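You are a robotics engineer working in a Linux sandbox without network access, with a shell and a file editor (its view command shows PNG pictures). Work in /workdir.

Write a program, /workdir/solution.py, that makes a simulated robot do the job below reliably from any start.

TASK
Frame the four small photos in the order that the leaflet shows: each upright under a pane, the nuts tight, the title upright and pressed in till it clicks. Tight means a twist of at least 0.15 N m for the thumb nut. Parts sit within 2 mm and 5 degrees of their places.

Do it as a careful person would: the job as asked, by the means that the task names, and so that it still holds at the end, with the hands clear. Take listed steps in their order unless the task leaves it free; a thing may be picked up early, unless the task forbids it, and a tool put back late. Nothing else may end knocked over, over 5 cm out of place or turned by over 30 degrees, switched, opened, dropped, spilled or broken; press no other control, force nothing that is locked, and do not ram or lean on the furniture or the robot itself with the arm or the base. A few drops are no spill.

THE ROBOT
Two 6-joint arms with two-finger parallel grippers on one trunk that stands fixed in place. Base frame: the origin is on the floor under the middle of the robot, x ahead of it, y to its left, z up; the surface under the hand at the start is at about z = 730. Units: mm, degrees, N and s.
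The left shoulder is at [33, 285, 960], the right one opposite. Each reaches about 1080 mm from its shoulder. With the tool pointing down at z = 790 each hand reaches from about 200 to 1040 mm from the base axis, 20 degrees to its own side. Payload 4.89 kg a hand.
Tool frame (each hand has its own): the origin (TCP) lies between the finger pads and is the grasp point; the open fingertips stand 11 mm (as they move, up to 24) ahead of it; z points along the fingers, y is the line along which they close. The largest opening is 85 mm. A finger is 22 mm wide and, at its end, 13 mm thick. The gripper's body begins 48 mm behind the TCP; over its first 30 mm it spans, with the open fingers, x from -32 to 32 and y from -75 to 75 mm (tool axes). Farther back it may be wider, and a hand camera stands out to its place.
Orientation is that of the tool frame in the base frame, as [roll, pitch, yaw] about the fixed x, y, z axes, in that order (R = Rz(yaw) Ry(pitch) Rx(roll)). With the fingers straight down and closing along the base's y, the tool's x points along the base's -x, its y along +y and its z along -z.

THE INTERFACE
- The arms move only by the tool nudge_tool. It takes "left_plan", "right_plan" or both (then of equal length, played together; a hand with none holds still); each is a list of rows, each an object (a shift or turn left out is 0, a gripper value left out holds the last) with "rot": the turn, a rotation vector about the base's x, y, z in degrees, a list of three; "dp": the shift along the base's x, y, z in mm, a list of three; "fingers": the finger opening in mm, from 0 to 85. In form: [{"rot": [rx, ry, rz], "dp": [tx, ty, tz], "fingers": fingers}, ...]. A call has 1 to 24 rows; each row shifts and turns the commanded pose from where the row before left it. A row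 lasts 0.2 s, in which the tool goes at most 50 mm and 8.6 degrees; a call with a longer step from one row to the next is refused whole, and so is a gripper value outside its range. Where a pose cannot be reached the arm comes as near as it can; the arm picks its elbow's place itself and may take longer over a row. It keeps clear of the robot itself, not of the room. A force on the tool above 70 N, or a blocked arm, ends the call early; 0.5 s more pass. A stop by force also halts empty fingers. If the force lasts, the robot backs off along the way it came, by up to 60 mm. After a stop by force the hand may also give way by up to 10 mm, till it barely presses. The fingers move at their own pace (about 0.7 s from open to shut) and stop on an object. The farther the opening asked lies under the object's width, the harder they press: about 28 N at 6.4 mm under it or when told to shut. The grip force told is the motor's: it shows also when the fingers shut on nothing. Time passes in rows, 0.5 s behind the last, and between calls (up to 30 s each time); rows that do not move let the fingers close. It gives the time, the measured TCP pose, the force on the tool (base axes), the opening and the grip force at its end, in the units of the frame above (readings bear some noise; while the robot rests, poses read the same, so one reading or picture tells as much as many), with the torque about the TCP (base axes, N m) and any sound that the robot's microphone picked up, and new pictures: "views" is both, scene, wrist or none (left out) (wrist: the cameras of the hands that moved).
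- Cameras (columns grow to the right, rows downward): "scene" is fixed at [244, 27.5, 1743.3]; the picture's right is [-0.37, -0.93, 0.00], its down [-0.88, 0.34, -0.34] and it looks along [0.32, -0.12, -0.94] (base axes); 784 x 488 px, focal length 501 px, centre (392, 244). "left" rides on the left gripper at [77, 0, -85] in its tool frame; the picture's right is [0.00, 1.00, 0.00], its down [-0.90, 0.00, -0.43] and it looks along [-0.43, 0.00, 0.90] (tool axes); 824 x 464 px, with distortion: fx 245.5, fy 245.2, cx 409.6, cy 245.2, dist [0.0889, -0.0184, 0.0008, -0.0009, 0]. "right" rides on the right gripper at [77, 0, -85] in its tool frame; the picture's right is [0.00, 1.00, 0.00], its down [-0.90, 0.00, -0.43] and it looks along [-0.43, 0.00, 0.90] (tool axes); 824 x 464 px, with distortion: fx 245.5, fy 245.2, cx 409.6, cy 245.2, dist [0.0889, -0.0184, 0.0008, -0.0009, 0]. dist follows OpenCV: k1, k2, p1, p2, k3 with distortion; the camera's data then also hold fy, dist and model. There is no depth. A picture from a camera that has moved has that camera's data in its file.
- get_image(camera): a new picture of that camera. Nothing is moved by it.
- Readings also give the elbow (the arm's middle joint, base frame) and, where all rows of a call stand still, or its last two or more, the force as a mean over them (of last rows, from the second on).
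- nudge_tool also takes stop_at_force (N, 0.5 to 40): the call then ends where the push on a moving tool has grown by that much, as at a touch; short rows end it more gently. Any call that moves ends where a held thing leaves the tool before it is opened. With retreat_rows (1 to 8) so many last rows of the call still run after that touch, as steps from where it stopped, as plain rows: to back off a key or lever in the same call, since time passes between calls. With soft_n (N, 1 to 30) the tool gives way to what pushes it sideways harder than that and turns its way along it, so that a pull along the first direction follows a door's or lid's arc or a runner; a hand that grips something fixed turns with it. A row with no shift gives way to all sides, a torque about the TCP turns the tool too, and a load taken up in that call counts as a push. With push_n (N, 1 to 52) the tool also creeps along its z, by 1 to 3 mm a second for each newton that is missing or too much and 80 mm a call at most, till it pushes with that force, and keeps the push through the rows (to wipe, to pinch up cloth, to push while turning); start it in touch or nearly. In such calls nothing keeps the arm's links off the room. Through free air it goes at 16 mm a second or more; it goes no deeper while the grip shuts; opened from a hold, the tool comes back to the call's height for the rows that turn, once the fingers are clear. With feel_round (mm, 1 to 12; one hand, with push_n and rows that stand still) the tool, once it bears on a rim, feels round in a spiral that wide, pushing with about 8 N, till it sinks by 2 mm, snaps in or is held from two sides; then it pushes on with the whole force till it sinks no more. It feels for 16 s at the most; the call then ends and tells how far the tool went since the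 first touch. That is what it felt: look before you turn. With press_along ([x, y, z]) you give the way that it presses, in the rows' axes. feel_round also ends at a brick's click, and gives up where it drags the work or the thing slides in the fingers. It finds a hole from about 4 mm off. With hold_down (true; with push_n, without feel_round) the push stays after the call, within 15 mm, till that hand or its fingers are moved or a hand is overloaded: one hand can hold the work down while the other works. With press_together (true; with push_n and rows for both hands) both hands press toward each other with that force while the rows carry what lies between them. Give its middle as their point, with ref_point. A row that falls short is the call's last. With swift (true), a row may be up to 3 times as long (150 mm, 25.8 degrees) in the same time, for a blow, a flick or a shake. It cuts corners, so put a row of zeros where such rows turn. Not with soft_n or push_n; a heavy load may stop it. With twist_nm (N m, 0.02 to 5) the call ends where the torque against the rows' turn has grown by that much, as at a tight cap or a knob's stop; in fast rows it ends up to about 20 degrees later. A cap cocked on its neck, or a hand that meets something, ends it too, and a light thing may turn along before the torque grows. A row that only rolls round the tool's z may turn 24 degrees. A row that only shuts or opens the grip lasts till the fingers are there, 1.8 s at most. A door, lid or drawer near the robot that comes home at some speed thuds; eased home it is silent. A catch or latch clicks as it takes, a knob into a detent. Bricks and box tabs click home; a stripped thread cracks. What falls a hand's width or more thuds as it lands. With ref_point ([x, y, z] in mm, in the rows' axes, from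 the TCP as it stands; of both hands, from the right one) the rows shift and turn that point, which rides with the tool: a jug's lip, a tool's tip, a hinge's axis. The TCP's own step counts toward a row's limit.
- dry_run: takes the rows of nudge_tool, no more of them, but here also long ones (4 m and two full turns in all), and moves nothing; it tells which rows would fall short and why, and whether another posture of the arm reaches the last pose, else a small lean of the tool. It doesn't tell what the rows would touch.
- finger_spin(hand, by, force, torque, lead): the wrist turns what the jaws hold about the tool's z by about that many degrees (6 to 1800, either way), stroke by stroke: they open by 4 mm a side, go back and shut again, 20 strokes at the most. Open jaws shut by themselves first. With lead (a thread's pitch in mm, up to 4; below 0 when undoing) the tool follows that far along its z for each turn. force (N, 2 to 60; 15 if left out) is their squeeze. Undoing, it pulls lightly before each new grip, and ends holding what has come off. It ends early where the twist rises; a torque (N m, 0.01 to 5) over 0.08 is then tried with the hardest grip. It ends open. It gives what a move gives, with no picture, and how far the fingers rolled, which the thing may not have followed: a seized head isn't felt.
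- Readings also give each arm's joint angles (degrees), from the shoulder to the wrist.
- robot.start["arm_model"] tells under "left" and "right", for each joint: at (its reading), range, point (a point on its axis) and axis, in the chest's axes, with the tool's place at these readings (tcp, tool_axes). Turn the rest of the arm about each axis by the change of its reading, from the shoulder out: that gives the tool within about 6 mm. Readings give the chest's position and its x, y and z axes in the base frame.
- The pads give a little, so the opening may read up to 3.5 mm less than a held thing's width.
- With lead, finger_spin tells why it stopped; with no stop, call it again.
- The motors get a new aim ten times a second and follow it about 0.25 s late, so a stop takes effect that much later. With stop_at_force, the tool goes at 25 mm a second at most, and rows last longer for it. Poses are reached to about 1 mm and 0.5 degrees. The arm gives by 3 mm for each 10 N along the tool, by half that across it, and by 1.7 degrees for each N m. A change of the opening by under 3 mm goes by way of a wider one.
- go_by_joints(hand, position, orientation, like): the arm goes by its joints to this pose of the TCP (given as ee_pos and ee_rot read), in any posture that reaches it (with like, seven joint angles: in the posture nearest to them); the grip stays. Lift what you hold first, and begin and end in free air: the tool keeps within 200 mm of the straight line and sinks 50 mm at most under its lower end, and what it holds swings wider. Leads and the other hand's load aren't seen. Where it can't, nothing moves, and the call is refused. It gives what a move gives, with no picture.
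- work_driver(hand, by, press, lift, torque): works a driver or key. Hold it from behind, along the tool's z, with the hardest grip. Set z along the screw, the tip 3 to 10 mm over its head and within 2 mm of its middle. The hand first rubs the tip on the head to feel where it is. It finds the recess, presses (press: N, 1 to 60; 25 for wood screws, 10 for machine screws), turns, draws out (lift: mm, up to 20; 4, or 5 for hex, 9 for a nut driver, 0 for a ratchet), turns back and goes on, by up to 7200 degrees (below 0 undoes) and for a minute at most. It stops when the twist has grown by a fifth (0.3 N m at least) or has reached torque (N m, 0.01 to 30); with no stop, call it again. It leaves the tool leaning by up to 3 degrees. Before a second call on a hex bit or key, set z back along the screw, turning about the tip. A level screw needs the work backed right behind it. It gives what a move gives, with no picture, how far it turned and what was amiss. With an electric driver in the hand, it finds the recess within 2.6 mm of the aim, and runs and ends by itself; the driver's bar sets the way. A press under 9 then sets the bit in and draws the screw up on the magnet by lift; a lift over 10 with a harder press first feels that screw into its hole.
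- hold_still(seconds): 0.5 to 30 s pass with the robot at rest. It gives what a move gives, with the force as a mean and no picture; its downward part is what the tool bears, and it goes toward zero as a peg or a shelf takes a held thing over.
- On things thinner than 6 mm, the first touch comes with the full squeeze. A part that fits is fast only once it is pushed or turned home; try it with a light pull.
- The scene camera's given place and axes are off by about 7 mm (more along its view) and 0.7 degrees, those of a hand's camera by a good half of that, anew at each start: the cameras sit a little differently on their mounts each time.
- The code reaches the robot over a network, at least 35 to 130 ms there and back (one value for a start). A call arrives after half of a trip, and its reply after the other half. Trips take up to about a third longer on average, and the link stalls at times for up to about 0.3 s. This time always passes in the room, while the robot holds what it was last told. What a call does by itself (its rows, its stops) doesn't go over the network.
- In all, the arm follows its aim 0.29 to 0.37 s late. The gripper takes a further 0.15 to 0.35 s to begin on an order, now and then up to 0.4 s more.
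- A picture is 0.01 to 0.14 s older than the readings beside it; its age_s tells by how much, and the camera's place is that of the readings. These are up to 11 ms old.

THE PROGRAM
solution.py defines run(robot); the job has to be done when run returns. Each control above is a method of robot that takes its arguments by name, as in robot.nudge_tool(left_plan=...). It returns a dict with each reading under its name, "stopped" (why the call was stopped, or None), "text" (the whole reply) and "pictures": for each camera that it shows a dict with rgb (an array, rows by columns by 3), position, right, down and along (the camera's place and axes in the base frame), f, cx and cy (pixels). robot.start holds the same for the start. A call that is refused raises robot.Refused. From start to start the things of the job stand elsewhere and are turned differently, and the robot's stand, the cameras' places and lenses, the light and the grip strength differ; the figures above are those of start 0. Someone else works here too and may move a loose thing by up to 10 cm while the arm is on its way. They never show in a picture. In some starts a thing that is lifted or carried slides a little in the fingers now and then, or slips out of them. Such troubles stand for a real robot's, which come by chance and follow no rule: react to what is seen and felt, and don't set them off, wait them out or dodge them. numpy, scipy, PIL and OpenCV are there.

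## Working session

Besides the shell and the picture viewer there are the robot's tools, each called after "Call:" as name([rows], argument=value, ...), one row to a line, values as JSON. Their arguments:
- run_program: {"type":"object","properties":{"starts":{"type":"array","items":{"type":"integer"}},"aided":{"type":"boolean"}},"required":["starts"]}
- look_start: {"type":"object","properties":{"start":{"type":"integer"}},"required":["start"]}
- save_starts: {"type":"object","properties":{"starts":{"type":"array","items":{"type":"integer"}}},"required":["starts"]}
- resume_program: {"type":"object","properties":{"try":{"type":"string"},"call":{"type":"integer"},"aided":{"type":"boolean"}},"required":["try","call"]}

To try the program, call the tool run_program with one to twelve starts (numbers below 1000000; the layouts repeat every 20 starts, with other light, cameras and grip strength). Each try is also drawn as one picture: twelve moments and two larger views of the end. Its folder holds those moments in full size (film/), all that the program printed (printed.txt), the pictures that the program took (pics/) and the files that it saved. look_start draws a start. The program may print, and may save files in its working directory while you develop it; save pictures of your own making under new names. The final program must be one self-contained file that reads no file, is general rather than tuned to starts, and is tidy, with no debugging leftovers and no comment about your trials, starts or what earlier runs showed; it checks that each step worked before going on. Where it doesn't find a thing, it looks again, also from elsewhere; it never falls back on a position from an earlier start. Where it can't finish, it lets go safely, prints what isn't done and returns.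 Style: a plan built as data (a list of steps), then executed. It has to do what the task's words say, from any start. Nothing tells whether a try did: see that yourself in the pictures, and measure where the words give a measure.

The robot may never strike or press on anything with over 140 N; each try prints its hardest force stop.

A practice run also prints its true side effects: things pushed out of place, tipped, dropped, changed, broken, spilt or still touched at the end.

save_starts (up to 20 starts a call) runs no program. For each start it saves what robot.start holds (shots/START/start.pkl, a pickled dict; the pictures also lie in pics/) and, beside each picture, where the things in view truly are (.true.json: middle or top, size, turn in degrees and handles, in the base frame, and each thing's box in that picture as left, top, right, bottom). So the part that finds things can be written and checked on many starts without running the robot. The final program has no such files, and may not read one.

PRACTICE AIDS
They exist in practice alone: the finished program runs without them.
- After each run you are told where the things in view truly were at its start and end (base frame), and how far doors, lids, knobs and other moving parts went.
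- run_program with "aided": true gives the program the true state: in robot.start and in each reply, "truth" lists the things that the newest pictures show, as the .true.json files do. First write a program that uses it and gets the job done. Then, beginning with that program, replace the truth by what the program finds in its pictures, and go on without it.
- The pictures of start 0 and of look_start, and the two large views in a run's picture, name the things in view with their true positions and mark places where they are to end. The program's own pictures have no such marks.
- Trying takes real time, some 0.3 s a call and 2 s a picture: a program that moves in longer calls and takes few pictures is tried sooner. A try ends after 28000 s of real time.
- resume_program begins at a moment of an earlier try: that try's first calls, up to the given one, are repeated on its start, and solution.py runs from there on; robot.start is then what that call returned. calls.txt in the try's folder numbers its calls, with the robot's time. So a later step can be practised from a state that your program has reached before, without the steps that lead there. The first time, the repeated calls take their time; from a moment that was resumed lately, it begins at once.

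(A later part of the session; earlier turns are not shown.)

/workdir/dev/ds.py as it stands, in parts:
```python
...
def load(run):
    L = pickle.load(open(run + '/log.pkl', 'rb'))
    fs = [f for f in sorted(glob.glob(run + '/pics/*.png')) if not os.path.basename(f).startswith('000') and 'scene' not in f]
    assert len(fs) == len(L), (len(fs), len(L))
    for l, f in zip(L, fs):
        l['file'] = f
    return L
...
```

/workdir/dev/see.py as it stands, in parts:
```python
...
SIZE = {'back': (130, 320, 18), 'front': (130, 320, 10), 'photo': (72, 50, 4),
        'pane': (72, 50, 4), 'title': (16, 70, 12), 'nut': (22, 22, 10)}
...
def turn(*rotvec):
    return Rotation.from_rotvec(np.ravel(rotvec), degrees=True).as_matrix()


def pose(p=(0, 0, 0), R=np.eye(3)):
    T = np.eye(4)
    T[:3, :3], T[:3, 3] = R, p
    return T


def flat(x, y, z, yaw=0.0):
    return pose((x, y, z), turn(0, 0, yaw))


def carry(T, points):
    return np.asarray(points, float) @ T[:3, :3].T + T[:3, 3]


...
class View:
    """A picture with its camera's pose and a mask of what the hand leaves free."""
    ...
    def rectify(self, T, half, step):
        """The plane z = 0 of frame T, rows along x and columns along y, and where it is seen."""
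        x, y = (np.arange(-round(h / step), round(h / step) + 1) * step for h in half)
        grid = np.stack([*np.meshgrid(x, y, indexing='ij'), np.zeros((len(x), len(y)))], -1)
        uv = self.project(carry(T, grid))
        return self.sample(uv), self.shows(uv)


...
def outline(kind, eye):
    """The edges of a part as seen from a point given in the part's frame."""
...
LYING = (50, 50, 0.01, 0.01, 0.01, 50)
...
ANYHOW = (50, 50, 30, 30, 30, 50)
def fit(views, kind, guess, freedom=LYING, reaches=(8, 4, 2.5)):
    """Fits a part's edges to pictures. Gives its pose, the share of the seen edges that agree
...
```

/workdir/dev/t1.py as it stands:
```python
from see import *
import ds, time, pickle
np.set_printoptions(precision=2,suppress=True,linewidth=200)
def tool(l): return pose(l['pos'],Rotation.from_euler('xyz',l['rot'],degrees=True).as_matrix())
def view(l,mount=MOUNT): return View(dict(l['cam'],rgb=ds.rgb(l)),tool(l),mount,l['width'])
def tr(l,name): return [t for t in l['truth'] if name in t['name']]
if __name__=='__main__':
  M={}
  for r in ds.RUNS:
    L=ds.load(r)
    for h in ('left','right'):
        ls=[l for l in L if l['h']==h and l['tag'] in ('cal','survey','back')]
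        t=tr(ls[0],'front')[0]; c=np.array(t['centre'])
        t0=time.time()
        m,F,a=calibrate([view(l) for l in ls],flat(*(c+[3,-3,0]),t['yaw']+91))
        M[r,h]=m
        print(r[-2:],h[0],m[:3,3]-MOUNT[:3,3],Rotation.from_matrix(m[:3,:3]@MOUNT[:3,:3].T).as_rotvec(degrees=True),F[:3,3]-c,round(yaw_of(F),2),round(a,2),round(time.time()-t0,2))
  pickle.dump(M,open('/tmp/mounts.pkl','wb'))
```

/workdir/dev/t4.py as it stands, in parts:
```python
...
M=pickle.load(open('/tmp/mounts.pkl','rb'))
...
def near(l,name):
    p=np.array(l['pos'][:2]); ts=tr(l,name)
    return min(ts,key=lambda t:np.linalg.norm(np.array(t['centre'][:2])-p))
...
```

```bash
cd /workdir/dev; cat >> see.py <<'EOF'


# ---------------------------------------------------------------- telling parts apart
# The leaflet's photos from left to right, each as eleven bands from its foot to its top:
# lightness, red over green, and yellow over blue.

PHOTOS = {
    'spring photo': [[-40, -40, -33, -28, -25, -20, -2, 58, 58, 43, 30],
                     [87, 52, 20, -16, -28, -33, -28, -6, -8, -16, -24],
                     [26, 24, 23, 20, 20, 19, -9, -24, -28, -33, -40]],
    'summer photo': [[-8, -4, 7, -30, -27, 11, 26, 21, 19, 1, -15],
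                     [22, 22, -7, -42, -43, 13, 22, 17, 8, 0, -12],
                     [22, 21, -2, -26, -27, 8, 15, 9, 2, -6, -17]],
    'fall photo': [[-33, -36, -32, -25, -15, -9, 4, 15, 45, 49, 37],
                   [22, 20, 26, 19, 19, 19, -1, -15, -28, -37, -42],
                   [18, 16, 18, 18, 21, 21, -3, -17, -25, -32, -36]],
    'winter photo': [[7, 5, 6, 12, -14, -24, 4, 15, 12, -4, -18],
                     [1, 1, 0, 0, -3, -6, 2, 7, 4, 0, -5],
                     [3, 2, 1, 1, 0, -4, -1, 4, 2, -2, -7]]}

LETTERING = [' #####                   ####                               ',
             ' ###                    ##  #                               ',
             ' ###    #         ###   ###     #   #    #    #   ###   ##  ',
             ' ##### ###### ## ####    #### ###### ## ### ########## #### ',
             ' ###  ## ####  # ##        ######### ## ###### ## #  # #### ',
             ' ###  ## #### ## ##     ##  ####  ## #### #### ## # #### ## ',
             ' ###   ###  ########    #####  ### #### ###  ### ########## ']

HALF_TURN = flat(0, 0, 0, 180)


def photo_likeness(view, T, name):
    rgb, seen = view.rectify(T @ pose((0, 0, 2)), (33, 21), 1.0)
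    if seen.mean(1).min() < 0.3:
        return 0.0
    rows = (rgb * seen[..., None]).sum(1) / seen.sum(1, keepdims=True)
    r, g, b = np.log(rows[:66].reshape(11, 6, 3).mean(1) + 5).T
    bands = np.array([(r + g + b) / 3, 2 * (r - g), (r + g) / 2 - b])
    bands -= bands.mean(1, keepdims=True)
    wanted = np.array(PHOTOS[name]) / 100
    size = np.linalg.norm(wanted)
    return float((bands * wanted).sum() / (size * max(np.linalg.norm(bands), 0.5 * size)))


def title_likeness(view, T):
    face = view.rectify(T @ pose((0, 0, 6)), (5.5, 32), 0.5)[0][::-1, ::-1, :2].mean(-1)
    ink = cv2.GaussianBlur(cv2.dilate(face, np.ones((5, 5))), (0, 0), 2) - face
    ink /= cv2.blur(ink, (21, 23)) + 1
    letters = np.pad(np.array([[c == '#' for c in row] for row in LETTERING], np.float32), ((1, 1), (0, 0)))
    letters = cv2.GaussianBlur(cv2.resize(letters, None, fx=2, fy=2), (0, 0), 1)
    ink, letters = (a - a.mean(1, keepdims=True) * 0.5 for a in (ink, letters))
    return float(cv2.matchTemplate(ink, letters, cv2.TM_CCOEFF_NORMED).max())


def yellowness(rgb):
    return np.log((rgb[..., :2].mean(-1) + 8) / (rgb[..., 2] + 8))


def candidates(view, kind, middle, half):
    """Rough poses of things with the part's outline that lie level at about the height of middle."""
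    step = 4.0 if kind in ('front', 'back') else 2.0
    rgb, seen = view.rectify(pose(np.add(middle, (0, 0, SIZE[kind][2] / 2))), half, step / 2)
    rgb = cv2.GaussianBlur(rgb, (0, 0), 1)[::2, ::2]
    seen = cv2.erode(seen[::2, ::2].astype(np.uint8), np.ones((3, 3)))
    if kind == 'nut':
        yellow = yellowness(rgb)
        ground = cv2.medianBlur(np.clip(yellow * 100 + 80, 0, 255).astype(np.uint8), 23) / 100 - 0.8
        best = cv2.GaussianBlur(np.clip(yellow - ground, 0, 0.4), (0, 0), 2.5) * seen / 0.4
        yaws = np.zeros_like(best)
    else:
        r, g, b = np.log(rgb + 10).transpose(2, 0, 1)
        slopes = [complex_slope(c) for c in ((r + g + b) / 3, 3 * (r - b), 3 * (r - g))]
        field = sum(s * s for s in slopes) / (sum(abs(s) ** 2 for s in slopes) + 0.07 ** 2) * seen
        edges = outline('photo' if kind == 'pane' else kind, np.array([0, 0, 1e3]) * (kind != 'x') + 0)
        angles = np.arange(0, 360 if kind == 'front' else 180, 3 if step > 2 else 6)
        scores = np.array([outline_score(field, carry(flat(0, 0, 0, a), edges[:, :3]) / step,
                                         carry(flat(0, 0, 0, a), edges[:, 3:6])) for a in angles])
        best, yaws = scores.max(0), angles[scores.argmax(0)]
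    peaks = np.argwhere((best >= cv2.dilate(best, np.ones((9, 9)))) & (best > 0.25))
    peaks = sorted(peaks, key=lambda p: -best[tuple(p)])[:12]
    corner = np.array(middle[:2]) - np.round(np.divide(half, step / 2)) * step / 2
    return [(flat(*(corner + p * step), middle[2], yaws[tuple(p)]), best[tuple(p)]) for p in peaks]


def complex_slope(channel):
    rows, columns = np.gradient(channel)
    return rows + 1j * columns


def outline_score(field, points, normals):
    """How well the edge directions in field follow an outline, for each place of its middle."""
    radius = int(np.abs(points[:, :2]).max()) + 2
    kernel = np.zeros((2 * radius + 1,) * 2, complex)
    np.add.at(kernel, tuple(np.round(points[:, :2]).astype(int).T + radius), (normals[:, 0] + 1j * normals[:, 1]) ** 2)
    parts = [cv2.filter2D(f(field).astype(np.float32), -1, f(kernel).astype(np.float32),
                          borderType=cv2.BORDER_CONSTANT) for f in (np.real, np.imag)]
    return (parts[0] + parts[1]) / len(points)
EOF
sed -i "s/np.array(\[0, 0, 1e3\]) \* (kind != 'x') + 0/None/" see.py
cat > t8.py <<'EOF'
from t4 import *
for r in ds.RUNS:
    L=ds.load(r); o=[]
    for l in L:
        if l['h']!='right' or not ('title' in l['tag'] or l['tag']=='survey'): continue
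        v=view(l,M[r,l['h']]); t=tr(l,'title')[0]
        T,a,s=fit([v],'title',flat(*t['centre'],t['yaw']+90),ANYHOW if 'title' in l['tag'] else LYING)
        o.append(f"{a:.2f} {s:.1f} ({title_likeness(v,T):.2f} {title_likeness(v,T@HALF_TURN):.2f})")
    print(r[-2:],' | '.join(o))
for kind in ('photo','nut','title','back','front'):
  print(kind)
  for r in ds.RUNS:
    L=ds.load(r); o=[]
    for l in L:
        if l['tag']!='survey' or (kind=='nut' and l['h']=='right') or (kind=='title' and l['h']=='left'): continue
        v=view(l,M[r,l['h']]); t0=time.time()
        z={'photo':751,'nut':744,'title':745,'back':748,'front':754}[kind]
        C=candidates(v,kind,(*(v.camera[:2,3]+(130,0)),z),(270,330))
        ts=tr(l,kind)+(tr(l,'pane') if kind=='photo' else [])
        o.append(' '.join((('*' if any(np.linalg.norm(np.array(t['centre'][:2])-T[:2,3])<12 for t in ts) else '')+f'{s*100:.0f}') for T,s in C[:7 if kind not in('back','front') else 3]))
    print(r[-2:],' | '.join(o),round(time.time()-t0,2))
EOF
python t8.py
```

```text
20 0.87 1.0 (0.77 0.33) | 1.00 1.0 (0.84 0.35) | 1.00 1.0 (0.84 0.33) | 1.00 1.0 (0.80 0.28)
21 0.59 1.0 (0.35 0.11) | 0.66 1.0 (0.47 0.28) | 1.00 1.0 (0.77 0.32) | 0.97 1.0 (0.71 0.28)
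22 0.90 1.0 (0.71 0.35) | 1.00 1.0 (0.81 0.31) | 1.00 1.0 (0.80 0.30) | 1.00 1.0 (0.75 0.28)
24 0.97 1.0 (0.46 0.10) | 0.99 1.0 (0.79 0.33) | 1.00 1.0 (0.84 0.33) | 1.00 1.0 (0.80 0.29)
25 1.00 0.9 (0.67 0.20) | 1.00 1.0 (0.82 0.29) | 1.00 1.0 (0.73 0.26) | 1.00 1.0 (0.74 0.28)
27 0.93 1.0 (0.72 0.34) | 1.00 1.0 (0.84 0.37) | 1.00 1.0 (0.81 0.32) | 1.00 1.0 (0.76 0.29)
29 0.71 1.0 (0.26 0.13) | 0.80 1.0 (0.15 0.12) | 1.00 1.0 (0.83 0.31) | 1.00 1.0 (0.81 0.26)
32 0.99 1.0 (0.64 0.36) | 1.00 1.0 (0.84 0.33) | 1.00 1.0 (0.82 0.36) | 1.00 1.0 (0.76 0.29)
33 0.90 1.0 (0.73 0.38) | 1.00 1.0 (0.84 0.36) | 1.00 1.0 (0.84 0.33) | 1.00 1.0 (0.77 0.31)
34 1.00 0.4 (0.37 0.19) | 1.00 1.0 (0.84 0.34) | 1.00 1.0 (0.83 0.35) | 1.00 1.0 (0.83 0.32)Traceback (most recent call last):
  File "/workdir/dev/t8.py", line 6, in <module>
    v=view(l,M[r,l['h']]); t=tr(l,'title')[0]
                             ~~~~~~~~~~~~~^^^
IndexError: list index out of range
```

```bash
cd /workdir/dev; python - <<'EOF'
s=open('t8.py').read()
i=s.index("for kind in")
open('t8.py','w').write("from t4 import *\n"+s[i:])
EOF
python t8.py
```

```text
photo
20 *93 *84 *79 *77 64 63 57 | 56 56 *55 55 54 53 *53 | *81 *73 *71 *69 55 54 54 | 63 56 53 53 52 52 52 1.77
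21 *95 *89 *82 *80 64 62 58 | 67 56 56 56 55 55 55 | *83 *76 *74 *73 58 57 55 | 60 53 53 52 52 51 50 1.82
22 *94 *87 *80 *77 66 63 57 | 65 58 57 56 55 54 53 | *82 *77 *75 *72 56 55 55 | 61 *54 53 53 52 51 50 1.76
24 *94 *86 *78 *78 66 60 57 | 63 56 56 55 51 51 51 | *81 *75 *70 *70 56 56 54 | 60 58 55 53 *53 53 51 1.75
25 *94 *85 *79 *76 64 59 59 | 50 50 47 *47 46 46 44 | *82 *77 *75 *73 55 54 52 | 57 54 53 53 *52 *52 52 1.8
27 *95 *89 *83 *82 69 64 59 | 57 53 *52 52 52 *50 49 | *82 *76 *75 *72 55 54 53 | 51 48 *47 47 47 45 45 1.86
29 *95 *85 *81 *80 64 64 57 | 60 58 56 54 52 52 52 | *80 *74 *73 *70 57 54 54 | 66 54 52 52 51 50 50 1.82
32 *94 *89 *80 *79 64 64 56 | 62 58 57 54 53 52 51 | *80 *78 *73 *73 58 54 54 | 63 56 54 52 50 50 50 1.85
33 *90 *87 *81 *77 61 60 58 | 59 57 55 52 52 51 49 | *79 *76 *75 *74 58 55 54 | 60 54 53 53 52 *52 *51 1.85
34 *95 *88 *83 *81 65 60 58 | 61 58 *57 53 53 53 *53 | *80 *76 *72 *70 58 53 52 | 63 52 51 51 50 50 50 1.87
35 *93 *86 *79 *76 64 60 60 | 58 54 54 54 *51 50 49 | *84 *76 *74 *71 58 54 53 | 62 52 52 52 51 50 50 1.87
38 *91 *86 *81 *76 61 60 56 | 58 57 56 52 50 50 49 | *78 *77 *77 *76 56 55 55 | 56 *54 *54 52 52 52 52 1.83
nut
20 *88 *84 *80 *76 46 41 40 | 91 *88 *85 83 *82 *77 48 0.07
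21 *89 *89 *81 *60 48 45 41 | *90 *87 87 *85 *72 43 39 0.07
22 *88 *87 *85 *69 47 41 41 | *87 86 *78 48 44 38 37 0.07
24 *84 79 47 45 43 42 41 | *86 *83 *68 *57 47 44 38 0.07
25 78 *56 46 44 43 42 41 | 85 *84 *82 *80 *73 48 45 0.06
27 *86 *85 *83 46 44 43 40 | *87 86 *83 *83 *72 48 45 0.06
29 *89 *87 *85 *85 46 44 42 | *89 *88 *88 86 *86 46 40 0.07
32 *91 80 *73 *69 46 45 45 | *91 82 66 47 41 40 39 0.06
33 *89 *86 *85 *70 46 44 42 | *88 *88 *72 47 44 37 35 0.06
34 *84 *82 *82 *80 45 42 42 | *87 86 *81 48 43 37 36 0.06
35 *89 *85 *83 *79 46 43 41 | *89 *88 83 48 42 34 33 0.06
38 *89 *89 *88 *62 45 41 41 | *89 *89 *85 80 *76 48 38 0.06
title
20 91 *84 72 71 69 69 68 | 88 *87 74 73 71 68 65 1.7
21 87 75 73 71 70 *70 67 | 85 *78 74 74 69 66 65 1.74
22 90 *83 72 71 70 69 67 | 90 *87 76 73 68 67 62 1.75
24 90 *81 79 72 71 70 69 | 91 *83 71 71 71 70 68 1.74
25 *77 73 71 69 69 68 67 | 90 *83 69 66 66 65 62 1.77
27 *85 83 73 69 69 69 68 | 91 *90 66 65 63 58 58 1.83
29 89 *73 73 72 70 69 68 | 91 75 71 70 *69 67 67 1.78
32 89 *84 71 71 69 69 68 | 90 *88 74 72 67 67 64 1.74
33 90 *83 73 70 69 68 67 | 91 *85 75 70 67 64 63 1.77
34 88 73 69 68 67 66 66 | 91 *90 69 68 67 66 64 1.81
35 *92 89 73 73 70 69 68 | 91 73 72 69 66 64 62 1.75
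38 89 *85 72 71 68 68 68 | 91 *89 74 70 66 65 65 1.83
back
20 58 *53 47 | *57 37 36 | 58 53 *53 | *63 47 40 1.19
21 58 *54 46 | *55 44 38 | 58 54 *53 | *63 47 44 1.19
22 58 *55 48 | *59 41 38 | 60 *55 51 | *65 42 41 1.19
24 57 *53 48 | *59 40 36 | 59 *56 51 | *65 44 37 1.18
25 59 48 48 | 52 38 34 | 61 51 *50 | *67 54 46 1.2
27 55 48 48 | *48 45 43 | 59 53 47 | 45 *43 43 1.19
29 59 *54 47 | *56 37 35 | 59 *54 51 | *63 37 32 1.2
32 57 *55 48 | *60 39 38 | 59 *55 52 | *64 35 35 1.22
33 *54 52 47 | *58 37 36 | 56 *52 50 | *61 40 39 1.2
34 57 *54 45 | *56 35 35 | 56 *52 52 | *62 36 36 1.22
35 56 *53 45 | *59 42 37 | 56 53 *52 | *63 38 36 1.3
38 55 *52 47 | *56 40 36 | 55 *52 49 | *63 47 35 1.25
front
20 *64 57 51 | 29 25 | *61 59 50 | 33 30 28 2.5
21 *64 57 52 | 27 | *62 59 51 | 34 31 2.64
22 *64 57 51 | 30 27 | *63 59 52 | 35 32 2.51
24 *63 57 51 | 27 | *63 59 49 | 33 30 2.44
25 *65 58 52 |  | *63 59 52 | 42 32 29 2.47
27 *64 57 53 | 39 33 28 | *62 59 51 | 31 29 2.51
29 *63 56 51 | 26 | *62 58 51 | 33 31 2.43
32 *63 59 52 | 27 26 | *62 59 52 | 34 33 2.45
33 *66 62 54 | 31 27 | *62 61 50 | 34 33 2.56
34 *62 57 50 | 29 27 | *62 59 51 | 36 32 2.45
35 *64 58 51 | 31 27 | *63 61 52 | 33 31 2.47
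38 *63 59 52 | 29 26 | *62 60 51 | 37 37 26 2.48
```

```bash
cd /workdir/dev; cat > t9.py <<'EOF'
from t4 import *
def fit_nut(views,guess):
    leans=[(0,0)]+[(40,a) for a in range(0,360,45)]+[(90,a) for a in range(0,180,30)]
    starts=[pose(guess[:3,3],turn(0,0,a)@turn(0,t,0)) for t,a in leans]
    return max((fit(views,'nut',T,(8,8,5,25,25,25),(7,4,2.5,2)) for T in starts),key=lambda r:r[1])
ims=[]
for r in ds.RUNS:
    L=ds.load(r)
    for i,l in enumerate(L):
        if 'nut' in l['tag'] and l['tag']==L[i-1]['tag'] and l['pos'][2]<L[i-1]['pos'][2]-20:
            t=near(l,l['tag']); c=np.array(t['centre'])
            vs=[view(x,M[r,l['h']]) for x in (L[i-1],l)]
            C=candidates(vs[1],'nut',(*c[:2],742),(40,40))
            g=min(C,key=lambda q:np.linalg.norm(q[0][:2,3]-c[:2]))[0]
            t0=time.time()
            T,a,s=fit_nut(vs,g)
            n=T[:3,2]*np.sign(T[2,2])
            print(r[-2:],c,t['tilt'],'|',T[:3,3]-c,round(np.degrees(np.arccos(n[2]))),round(np.degrees(np.arctan2(n[1],n[0]))),round(a,2),round(s,2),round(time.time()-t0,2))
EOF
python t9.py
```

```text
20 [734. 170. 744.] 0 | [-8.14 -3.07 -2.36] 2 -27 0.48 1.0 0.51
20 [637. 359. 739.] 32 | [-2.8   0.39  4.24] 33 89 0.88 1.0 0.53
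20 [799. 173. 744.] 0 | [ 0.35  0.61 -0.77] 4 5 0.92 1.0 0.5
20 [699. 251. 744.] 0 | [ 1.24  0.4  -1.77] 1 -69 0.94 1.0 0.49
21 [806. 323. 740.] 43 | [ 0.91  0.13 -0.99] 40 -2 0.93 1.0 0.49
21 [722. 316. 744.] 0 | [ 2.   -0.24 -2.52] 1 -71 0.93 1.0 0.49
21 [770. 422. 744.] 0 | [-0.5   0.23  0.47] 2 -109 0.95 1.0 0.5
21 [788. 243. 744.] 0 | [-0.32 -0.    1.13] 1 -99 0.96 1.0 0.5
22 [562. 494. 744.] 0 | [ 0.72 -0.09 -1.39] 1 117 0.93 1.0 0.5
22 [821. 365. 744.] 0 | [-2.08 -0.16  3.05] 3 -116 0.98 1.0 0.52
22 [544. 426. 740.] 40 | [-2.03 -0.15  3.02] 40 -177 0.88 1.0 0.5
22 [795. 508. 740.] 33 | [-0.42 -0.26 -0.51] 35 89 0.84 1.0 0.49
24 [877. 281. 735.] 0 | [-0.04 -0.03  0.67] 2 -126 0.96 1.0 0.52
24 [724. 405. 741.] 53 | [ 0.53 -0.43  0.59] 52 95 0.82 1.0 0.5
24 [801. 408. 740.] 33 | [-1.07 -0.36  0.95] 33 84 0.9 1.0 0.49
24 [768. 206. 744.] 0 | [ 0.48 -0.28 -0.23] 1 -134 0.93 1.0 0.51
25 [875. 410. 739.] 29 | [-1.05 -0.76  2.6 ] 33 90 0.83 1.0 0.47
25 [846.  97. 744.] 0 | [-0.27 -0.16  0.14] 2 -103 0.98 1.0 0.5
25 [921. 408. 740.] 34 | [-0.72 -0.43  0.3 ] 35 88 0.86 1.0 0.51
25 [975. 250. 735.] 0 | [-1.3  -0.11  0.87] 2 -50 0.95 1.0 0.49
27 [835. 386. 744.] 0 | [-0.33 -0.    1.06] 1 -145 0.98 1.0 0.49
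27 [744. 343. 744.] 0 | [ 0.57  0.11 -0.38] 1 -110 0.97 1.0 0.51
27 [802. 325. 744.] 0 | [-0.6   0.01  1.56] 2 -103 0.98 1.0 0.49
27 [850. 509. 739.] 31 | [-2.12 -0.34  3.71] 31 86 0.88 1.0 0.5
29 [795. 129. 744.] 0 | [-0.26 -0.34  0.41] 1 -90 0.97 1.0 0.5
29 [751. 287. 744.] 0 | [ 0.44 -0.04 -0.52] 2 -104 0.98 1.0 0.5
29 [788. 184. 744.] 0 | [-0.26 -0.1  -0.39] 2 -90 0.98 1.0 0.49
29 [877. 240. 744.] 0 | [ 0.98  0.14 -2.23] 2 -74 0.92 1.0 0.5
32 [754. 341. 744.] 0 | [-0.23  0.07 -0.01] 2 -102 0.96 1.0 0.5
32 [805. -69. 740.] 39 | [-0.71  0.06  1.09] 37 0 0.96 1.0 0.53
32 [606. 392. 740.] 36 | [-0.5  -0.1   1.41] 36 89 0.83 1.0 0.51
32 [436. 332. 741.] 90 | [ 1.53 -0.34 -1.25] 88 176 0.84 1.0 0.49
33 [794. 136. 741.] 52 | [-0.43 -0.    0.47] 50 2 0.95 1.0 0.49
33 [750. 275. 744.] 0 | [ 2.41 -0.05 -3.77] 1 -124 0.93 1.0 0.49
33 [651. 372. 744.] 0 | [ 2.14  0.63 -2.32] 3 -89 0.94 1.0 0.5
33 [534. 372. 744.] 0 | [ 3.64 -0.53 -5.09] 1 -63 0.87 1.0 0.5
34 [446. 289. 740.] 44 | [-1.22  0.05  2.41] 42 175 0.9 1.0 0.5
34 [794. 176. 744.] 0 | [ 0.24 -0.06 -0.98] 1 134 0.95 1.0 0.53
34 [485. 384. 744.] 0 | [-0.1  -0.39 -0.35] 1 -1 0.93 1.0 0.54
34 [791. 241. 744.] 0 | [-0.18  0.2  -0.26] 1 -131 0.97 1.0 0.53
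35 [789. 261. 744.] 0 | [ 1.12 -0.2  -1.82] 1 -38 0.96 1.0 0.51
35 [545. 183. 741.] 53 | [ 0.39 -0.07  0.13] 52 -176 0.92 1.0 0.51
35 [866. 214. 744.] 0 | [ 0.86 -0.11 -1.45] 2 22 0.95 1.0 0.51
35 [585. 358. 740.] 33 | [-0.54 -0.32  1.09] 34 87 0.86 1.0 0.5
38 [809. 365. 744.] 0 | [ 0.96 -0.04 -1.43] 2 -29 0.96 1.0 0.5
38 [904. 165. 740.] 40 | [ 1.22 -0.17 -2.18] 39 1 0.95 1.0 0.54
38 [788. 289. 744.] 0 | [ 1.09 -0.49 -1.96] 3 -68 0.96 1.0 0.56
38 [910. 121. 741.] 90 | [ 0.61  0.06 -0.52] 63 -146 0.72 1.0 0.53
```

```bash
cd /workdir; python -c "
import pickle
s=pickle.load(open('shots/0/start.pkl','rb'))
print([k for k in s])
for h in ('left','right'):
    m=s['arm_model'][h]
    print(m if not isinstance(m,dict) else '')
    if isinstance(m,dict):
        for k,v in m.items():
            if isinstance(v,list) and isinstance(v[0],dict):
                for j in v: print(j)
            else: print(k,v)
for i in range(0,20,3):
    s=pickle.load(open(f'shots/{i}/start.pkl','rb')); print(s['left_ee_pos'],s['left_joint angles'],s['right_ee_pos'],s['right_joint angles'])
"; tail -22 runs/009_start20/printed.txt | cut -c1-220
```

```text
['stopped', 'text', 't', 'left_ee_pos', 'left_ee_rot', 'left_wrist_force', 'left_moment', 'left_width', 'left_finger_force', 'left_joint angles', 'left_elbow', 'right_ee_pos', 'right_ee_rot', 'right_wrist_force', 'right_moment', 'right_width', 'right_finger_force', 'right_joint angles', 'right_elbow', 'chest position', 'chest axes', 'pictures', 'arm_model']

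at [11.22, 15.79, 0.0, 92.64, 108.43, 90.0, 11.22]
range [[-170.0, 170.0], [-95.0, 112.0], [0.0, 0.0], [2.0, 164.0], [-66.0, 273.0], [-170.0, 170.0], [-175.0, 175.0]]
point [[60.0, 420.0, 0.0], [33.1, 284.6, 0.0], [33.1, 284.6, 0.0], [172.0, 390.6, 409.0], [536.8, 318.3, 285.1], [512.1, 193.7, 285.1], [610.2, 174.2, 185.1]]
axis [[0.0, 0.0, -1.0], [0.1946, 0.9809, 0.0], [0.0, 0.0, 0.0], [0.1946, 0.9809, 0.0], [-0.1946, -0.9809, 0.0], [0.9809, -0.1946, 0.0], [0.0, 0.0001, 1.0]]
slides [False, False, False, False, False, False, False]
tcp [610.2, 174.2, 43.0]
tool_axes [[-1.0, 0.0, 0.0], [0.0, 1.0, -0.0001], [0.0, -0.0001, -1.0]]

at [5.54, 8.98, 0.0, 94.25, 103.24, 90.0, 5.54]
range [[-170.0, 170.0], [-95.0, 112.0], [0.0, 0.0], [2.0, 164.0], [-66.0, 273.0], [-170.0, 170.0], [-175.0, 175.0]]
point [[60.0, -420.0, 0.0], [46.7, -282.6, 0.0], [46.7, -282.6, 0.0], [125.4, -406.6, 419.8], [505.2, -369.8, 330.1], [492.9, -243.4, 330.1], [592.5, -233.7, 230.1]]
axis [[0.0, 0.0, 1.0], [-0.0965, 0.9953, 0.0], [0.0, 0.0, 0.0], [-0.0965, 0.9953, 0.0], [0.0965, -0.9953, 0.0], [-0.9953, -0.0965, 0.0], [0.0, 0.0001, -1.0]]
slides [False, False, False, False, False, False, False]
tcp [592.5, -233.7, 88.0]
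tool_axes [[-1.0, 0.0, 0.0], [0.0, 1.0, 0.0001], [0.0, 0.0001, -1.0]]
[610.1, 174.3, 1003.0] [11.2, 15.8, 0.0, 92.6, 108.4, 90.0, 11.2] [592.4, -233.7, 1047.9] [5.5, 9.0, 0.0, 94.3, 103.2, 90.0, 5.5]
[684.8, 393.4, 1068.8] [-9.9, 16.8, 0.0, 81.4, 98.2, 90.0, -9.9] [540.4, -149.1, 1011.9] [15.4, 8.7, 0.0, 100.1, 108.8, 90.0, 15.4]
[635.4, 408.1, 1021.0] [-12.3, 11.5, 0.0, 95.4, 106.8, 90.0, -12.3] [612.9, -152.4, 1007.1] [13.2, 17.2, 0.0, 90.2, 107.4, 90.0, 13.2]
[518.6, 212.7, 1080.2] [8.9, -0.2, 0.0, 99.5, 99.2, 90.0, 8.9] [572.1, -330.2, 1068.4] [-5.0, 2.3, 0.0, 98.6, 100.9, 90.0, -5.1]
[533.5, 278.2, 1023.9] [1.0, 0.3, 0.0, 107.3, 107.6, 90.0, 1.0] [618.2, -156.0, 1022.6] [12.8, 17.0, 0.0, 88.1, 105.1, 90.0, 12.8]
[686.3, 335.5, 1000.0] [-4.6, 19.7, 0.0, 87.8, 107.5, 90.0, -4.6] [526.2, -193.3, 1035.1] [11.0, 3.2, 0.0, 102.7, 105.9, 90.0, 11.0]
[610.4, 216.6, 1055.4] [7.1, 11.8, 0.0, 89.7, 101.6, 90.0, 7.1] [548.0, -248.9, 980.7] [4.3, 5.6, 0.0, 108.5, 114.1, 90.0, 4.3]
900 102.8 [961.2, 418.7, 829.6] [-179.9, 0.1, 179.7] [0.4, 0.5, -0.3] [-0.02, 0.0, -0.01] 85.4 0.0  []
[-8.5, 70.2, 0.0, 24.6, 94.9, 89.8, -8.8]
910 104.5 [970.2, 418.7, 829.2] [-179.9, 0.1, 179.7] [-0.2, -0.3, 0.5] [0.0, -0.03, 0.02] 85.4 0.1  []
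[-8.4, 73.7, 0.0, 17.5, 91.3, 89.9, -8.7]
915 105.3 [974.8, 419.8, 830.2] [-179.9, 0.1, 179.7] [0.5, -0.4, 0.3] [-0.01, 0.05, 0.02] 85.4 0.1  []
[-8.4, 76.1, 0.0, 12.5, 88.7, 89.8, -8.7]
920 106.2 [979.5, 419.6, 830.5] [-179.9, 0.2, 179.7] [0.8, 0.3, -0.1] [0.03, 0.03, -0.03] 85.4 0.0  []
[-8.4, 80.0, 0.0, 4.4, 84.6, 89.8, -8.7]
924 107.0 [979.2, 419.8, 830.0] [-179.9, 0.2, 179.7] [0.0, -0.3, -0.5] [0.06, -0.01, -0.02] 85.4 0.1  []
[-8.4, 80.0, 0.0, 4.4, 84.5, 89.8, -8.7]
900 108.1 [957.6, 419.5, 790.5] [-179.9, 0.1, 179.7] [-0.4, 0.2, -0.3] [-0.01, 0.01, 0.0] 85.4 0.1  []
[-8.6, 70.7, 0.0, 29.4, 100.2, 89.8, -8.9]
910 108.9 [966.9, 419.4, 791.2] [-179.9, 0.1, 179.7] [-0.4, 0.7, 0.4] [0.03, 0.0, -0.01] 85.4 0.0  []
[-8.5, 73.4, 0.0, 23.8, 97.2, 89.9, -8.8]
915 109.7 [972.9, 419.4, 789.6] [-179.9, 0.1, 179.7] [-0.2, 0.3, 0.4] [-0.03, 0.01, 0.02] 85.4 0.0  []
[-8.4, 75.7, 0.0, 19.1, 95.0, 89.9, -8.7]
920 110.6 [979.3, 420.0, 790.8] [-179.9, 0.2, 179.7] [0.1, -0.1, 0.0] [0.03, 0.01, 0.01] 85.4 0.1  []
[-8.4, 78.8, 0.0, 12.7, 91.6, 89.8, -8.7]
924 111.4 [983.3, 420.2, 789.8] [-179.9, 0.2, 179.7] [-0.3, -0.2, 0.3] [-0.01, 0.01, 0.01] 85.4 0.0  []
[-8.4, 82.3, 0.0, 5.6, 88.1, 89.9, -8.7]
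```

```bash
cd /workdir/dev; cat > m2.py <<'EOF'
from see import *
import pickle,glob,json
L=pickle.load(open('../runs/008_start0/log.pkl','rb'))
print(len(L),[ (l['h'],l['last'][l['h']+'_ee_pos']) for l in L])
ims=[]
for l in L:
    if 'dist' not in l['pic']: continue
    v=View(l['pic'])
    im,seen=v.rectify(flat(530,-50,749),(100,200),.5)
    im=im[::-1,::-1].astype(np.uint8).copy()
    for y in range(-200,201,50): cv2.line(im,(400-2*y,0),(400-2*y,12),(255,0,0))
    for x in range(-100,101,50): cv2.line(im,(0,200-2*x),(12,200-2*x),(255,0,0))
    ims.append(im)
cv2.imwrite('/tmp/a.png',np.vstack([np.hstack(ims[i:i+2]) for i in range(2,len(ims)-1,2)])[...,::-1])
EOF
python m2.py; grep -h -o "heard[^|]*" ../runs/008_start0/printed.txt | head; grep -h "spin" ../runs/008_start*/printed.txt | cut -c1-600 | head -12
```

```text
13 [('right', [707.0, -50.3, 849.7]), ('left', [700.4, 252.9, 898.2]), ('left', [698.0, 250.4, 801.3]), ('left', [647.0, 94.5, 821.6]), ('left', [645.6, 96.5, 805.3]), ('left', [644.3, 96.8, 798.8]), ('left', [643.8, 95.9, 794.7]), ('left', [644.1, 96.8, 846.2]), ('right', [724.3, -261.4, 830.2]), ('right', [660.0, -52.4, 821.7]), ('right', [660.1, -51.3, 801.2]), ('right', [661.0, -51.2, 794.0]), ('right', [660.5, -50.2, 831.3])]
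heard: snap 
heard']
spin 123.8 [643.9, 96.5, 796.8] [179.4, 0.6, 10.2] [0.3, 0.6, 0.7] [0.02, 0.0, 0.0] 33.0 0.0 fingers rolled: 1070.0 | strokes: 7 ['fingers rolled', 'strokes']
spin 185.2 [643.9, 95.6, 795.4] [179.8, 0.6, 10.1] [-0.2, 0.1, -0.3] [0.0, -0.05, -0.02] 34.0 0.0 fingers rolled: 900.0 | strokes: 6 ['fingers rolled', 'strokes']
spin 247.4 [643.8, 95.9, 794.7] [-179.3, 0.2, 93.0] [1.0, 0.5, -0.8] [-0.03, 0.0, 0.03] 33.6 0.0 fingers rolled: 439.0 | strokes: 7 | stopped: it turns too hard, or the strokes slip, at about 0.23 N m ['fingers rolled', 'strokes']
spin 135.1 [656.2, 145.8, 797.5] [179.6, 0.6, 21.2] [-0.2, 0.6, 0.0] [-0.02, -0.01, -0.03] 32.5 0.1 fingers rolled: 1060.0 | strokes: 7 ['fingers rolled', 'strokes']
spin 198.3 [656.1, 145.5, 795.3] [-179.4, 1.1, 21.1] [-0.4, 0.2, 0.4] [0.0, 0.04, 0.02] 32.5 0.0 fingers rolled: 900.0 | strokes: 6 ['fingers rolled', 'strokes']
spin 240.2 [656.3, 145.7, 794.9] [-179.2, -0.2, 142.3] [-0.2, -0.1, -0.6] [-0.02, 0.02, -0.01] 33.5 0.1 fingers rolled: 211.0 | strokes: 5 | stopped: the twist at the wrist rose to the torque asked for ['fingers rolled', 'strokes']
```

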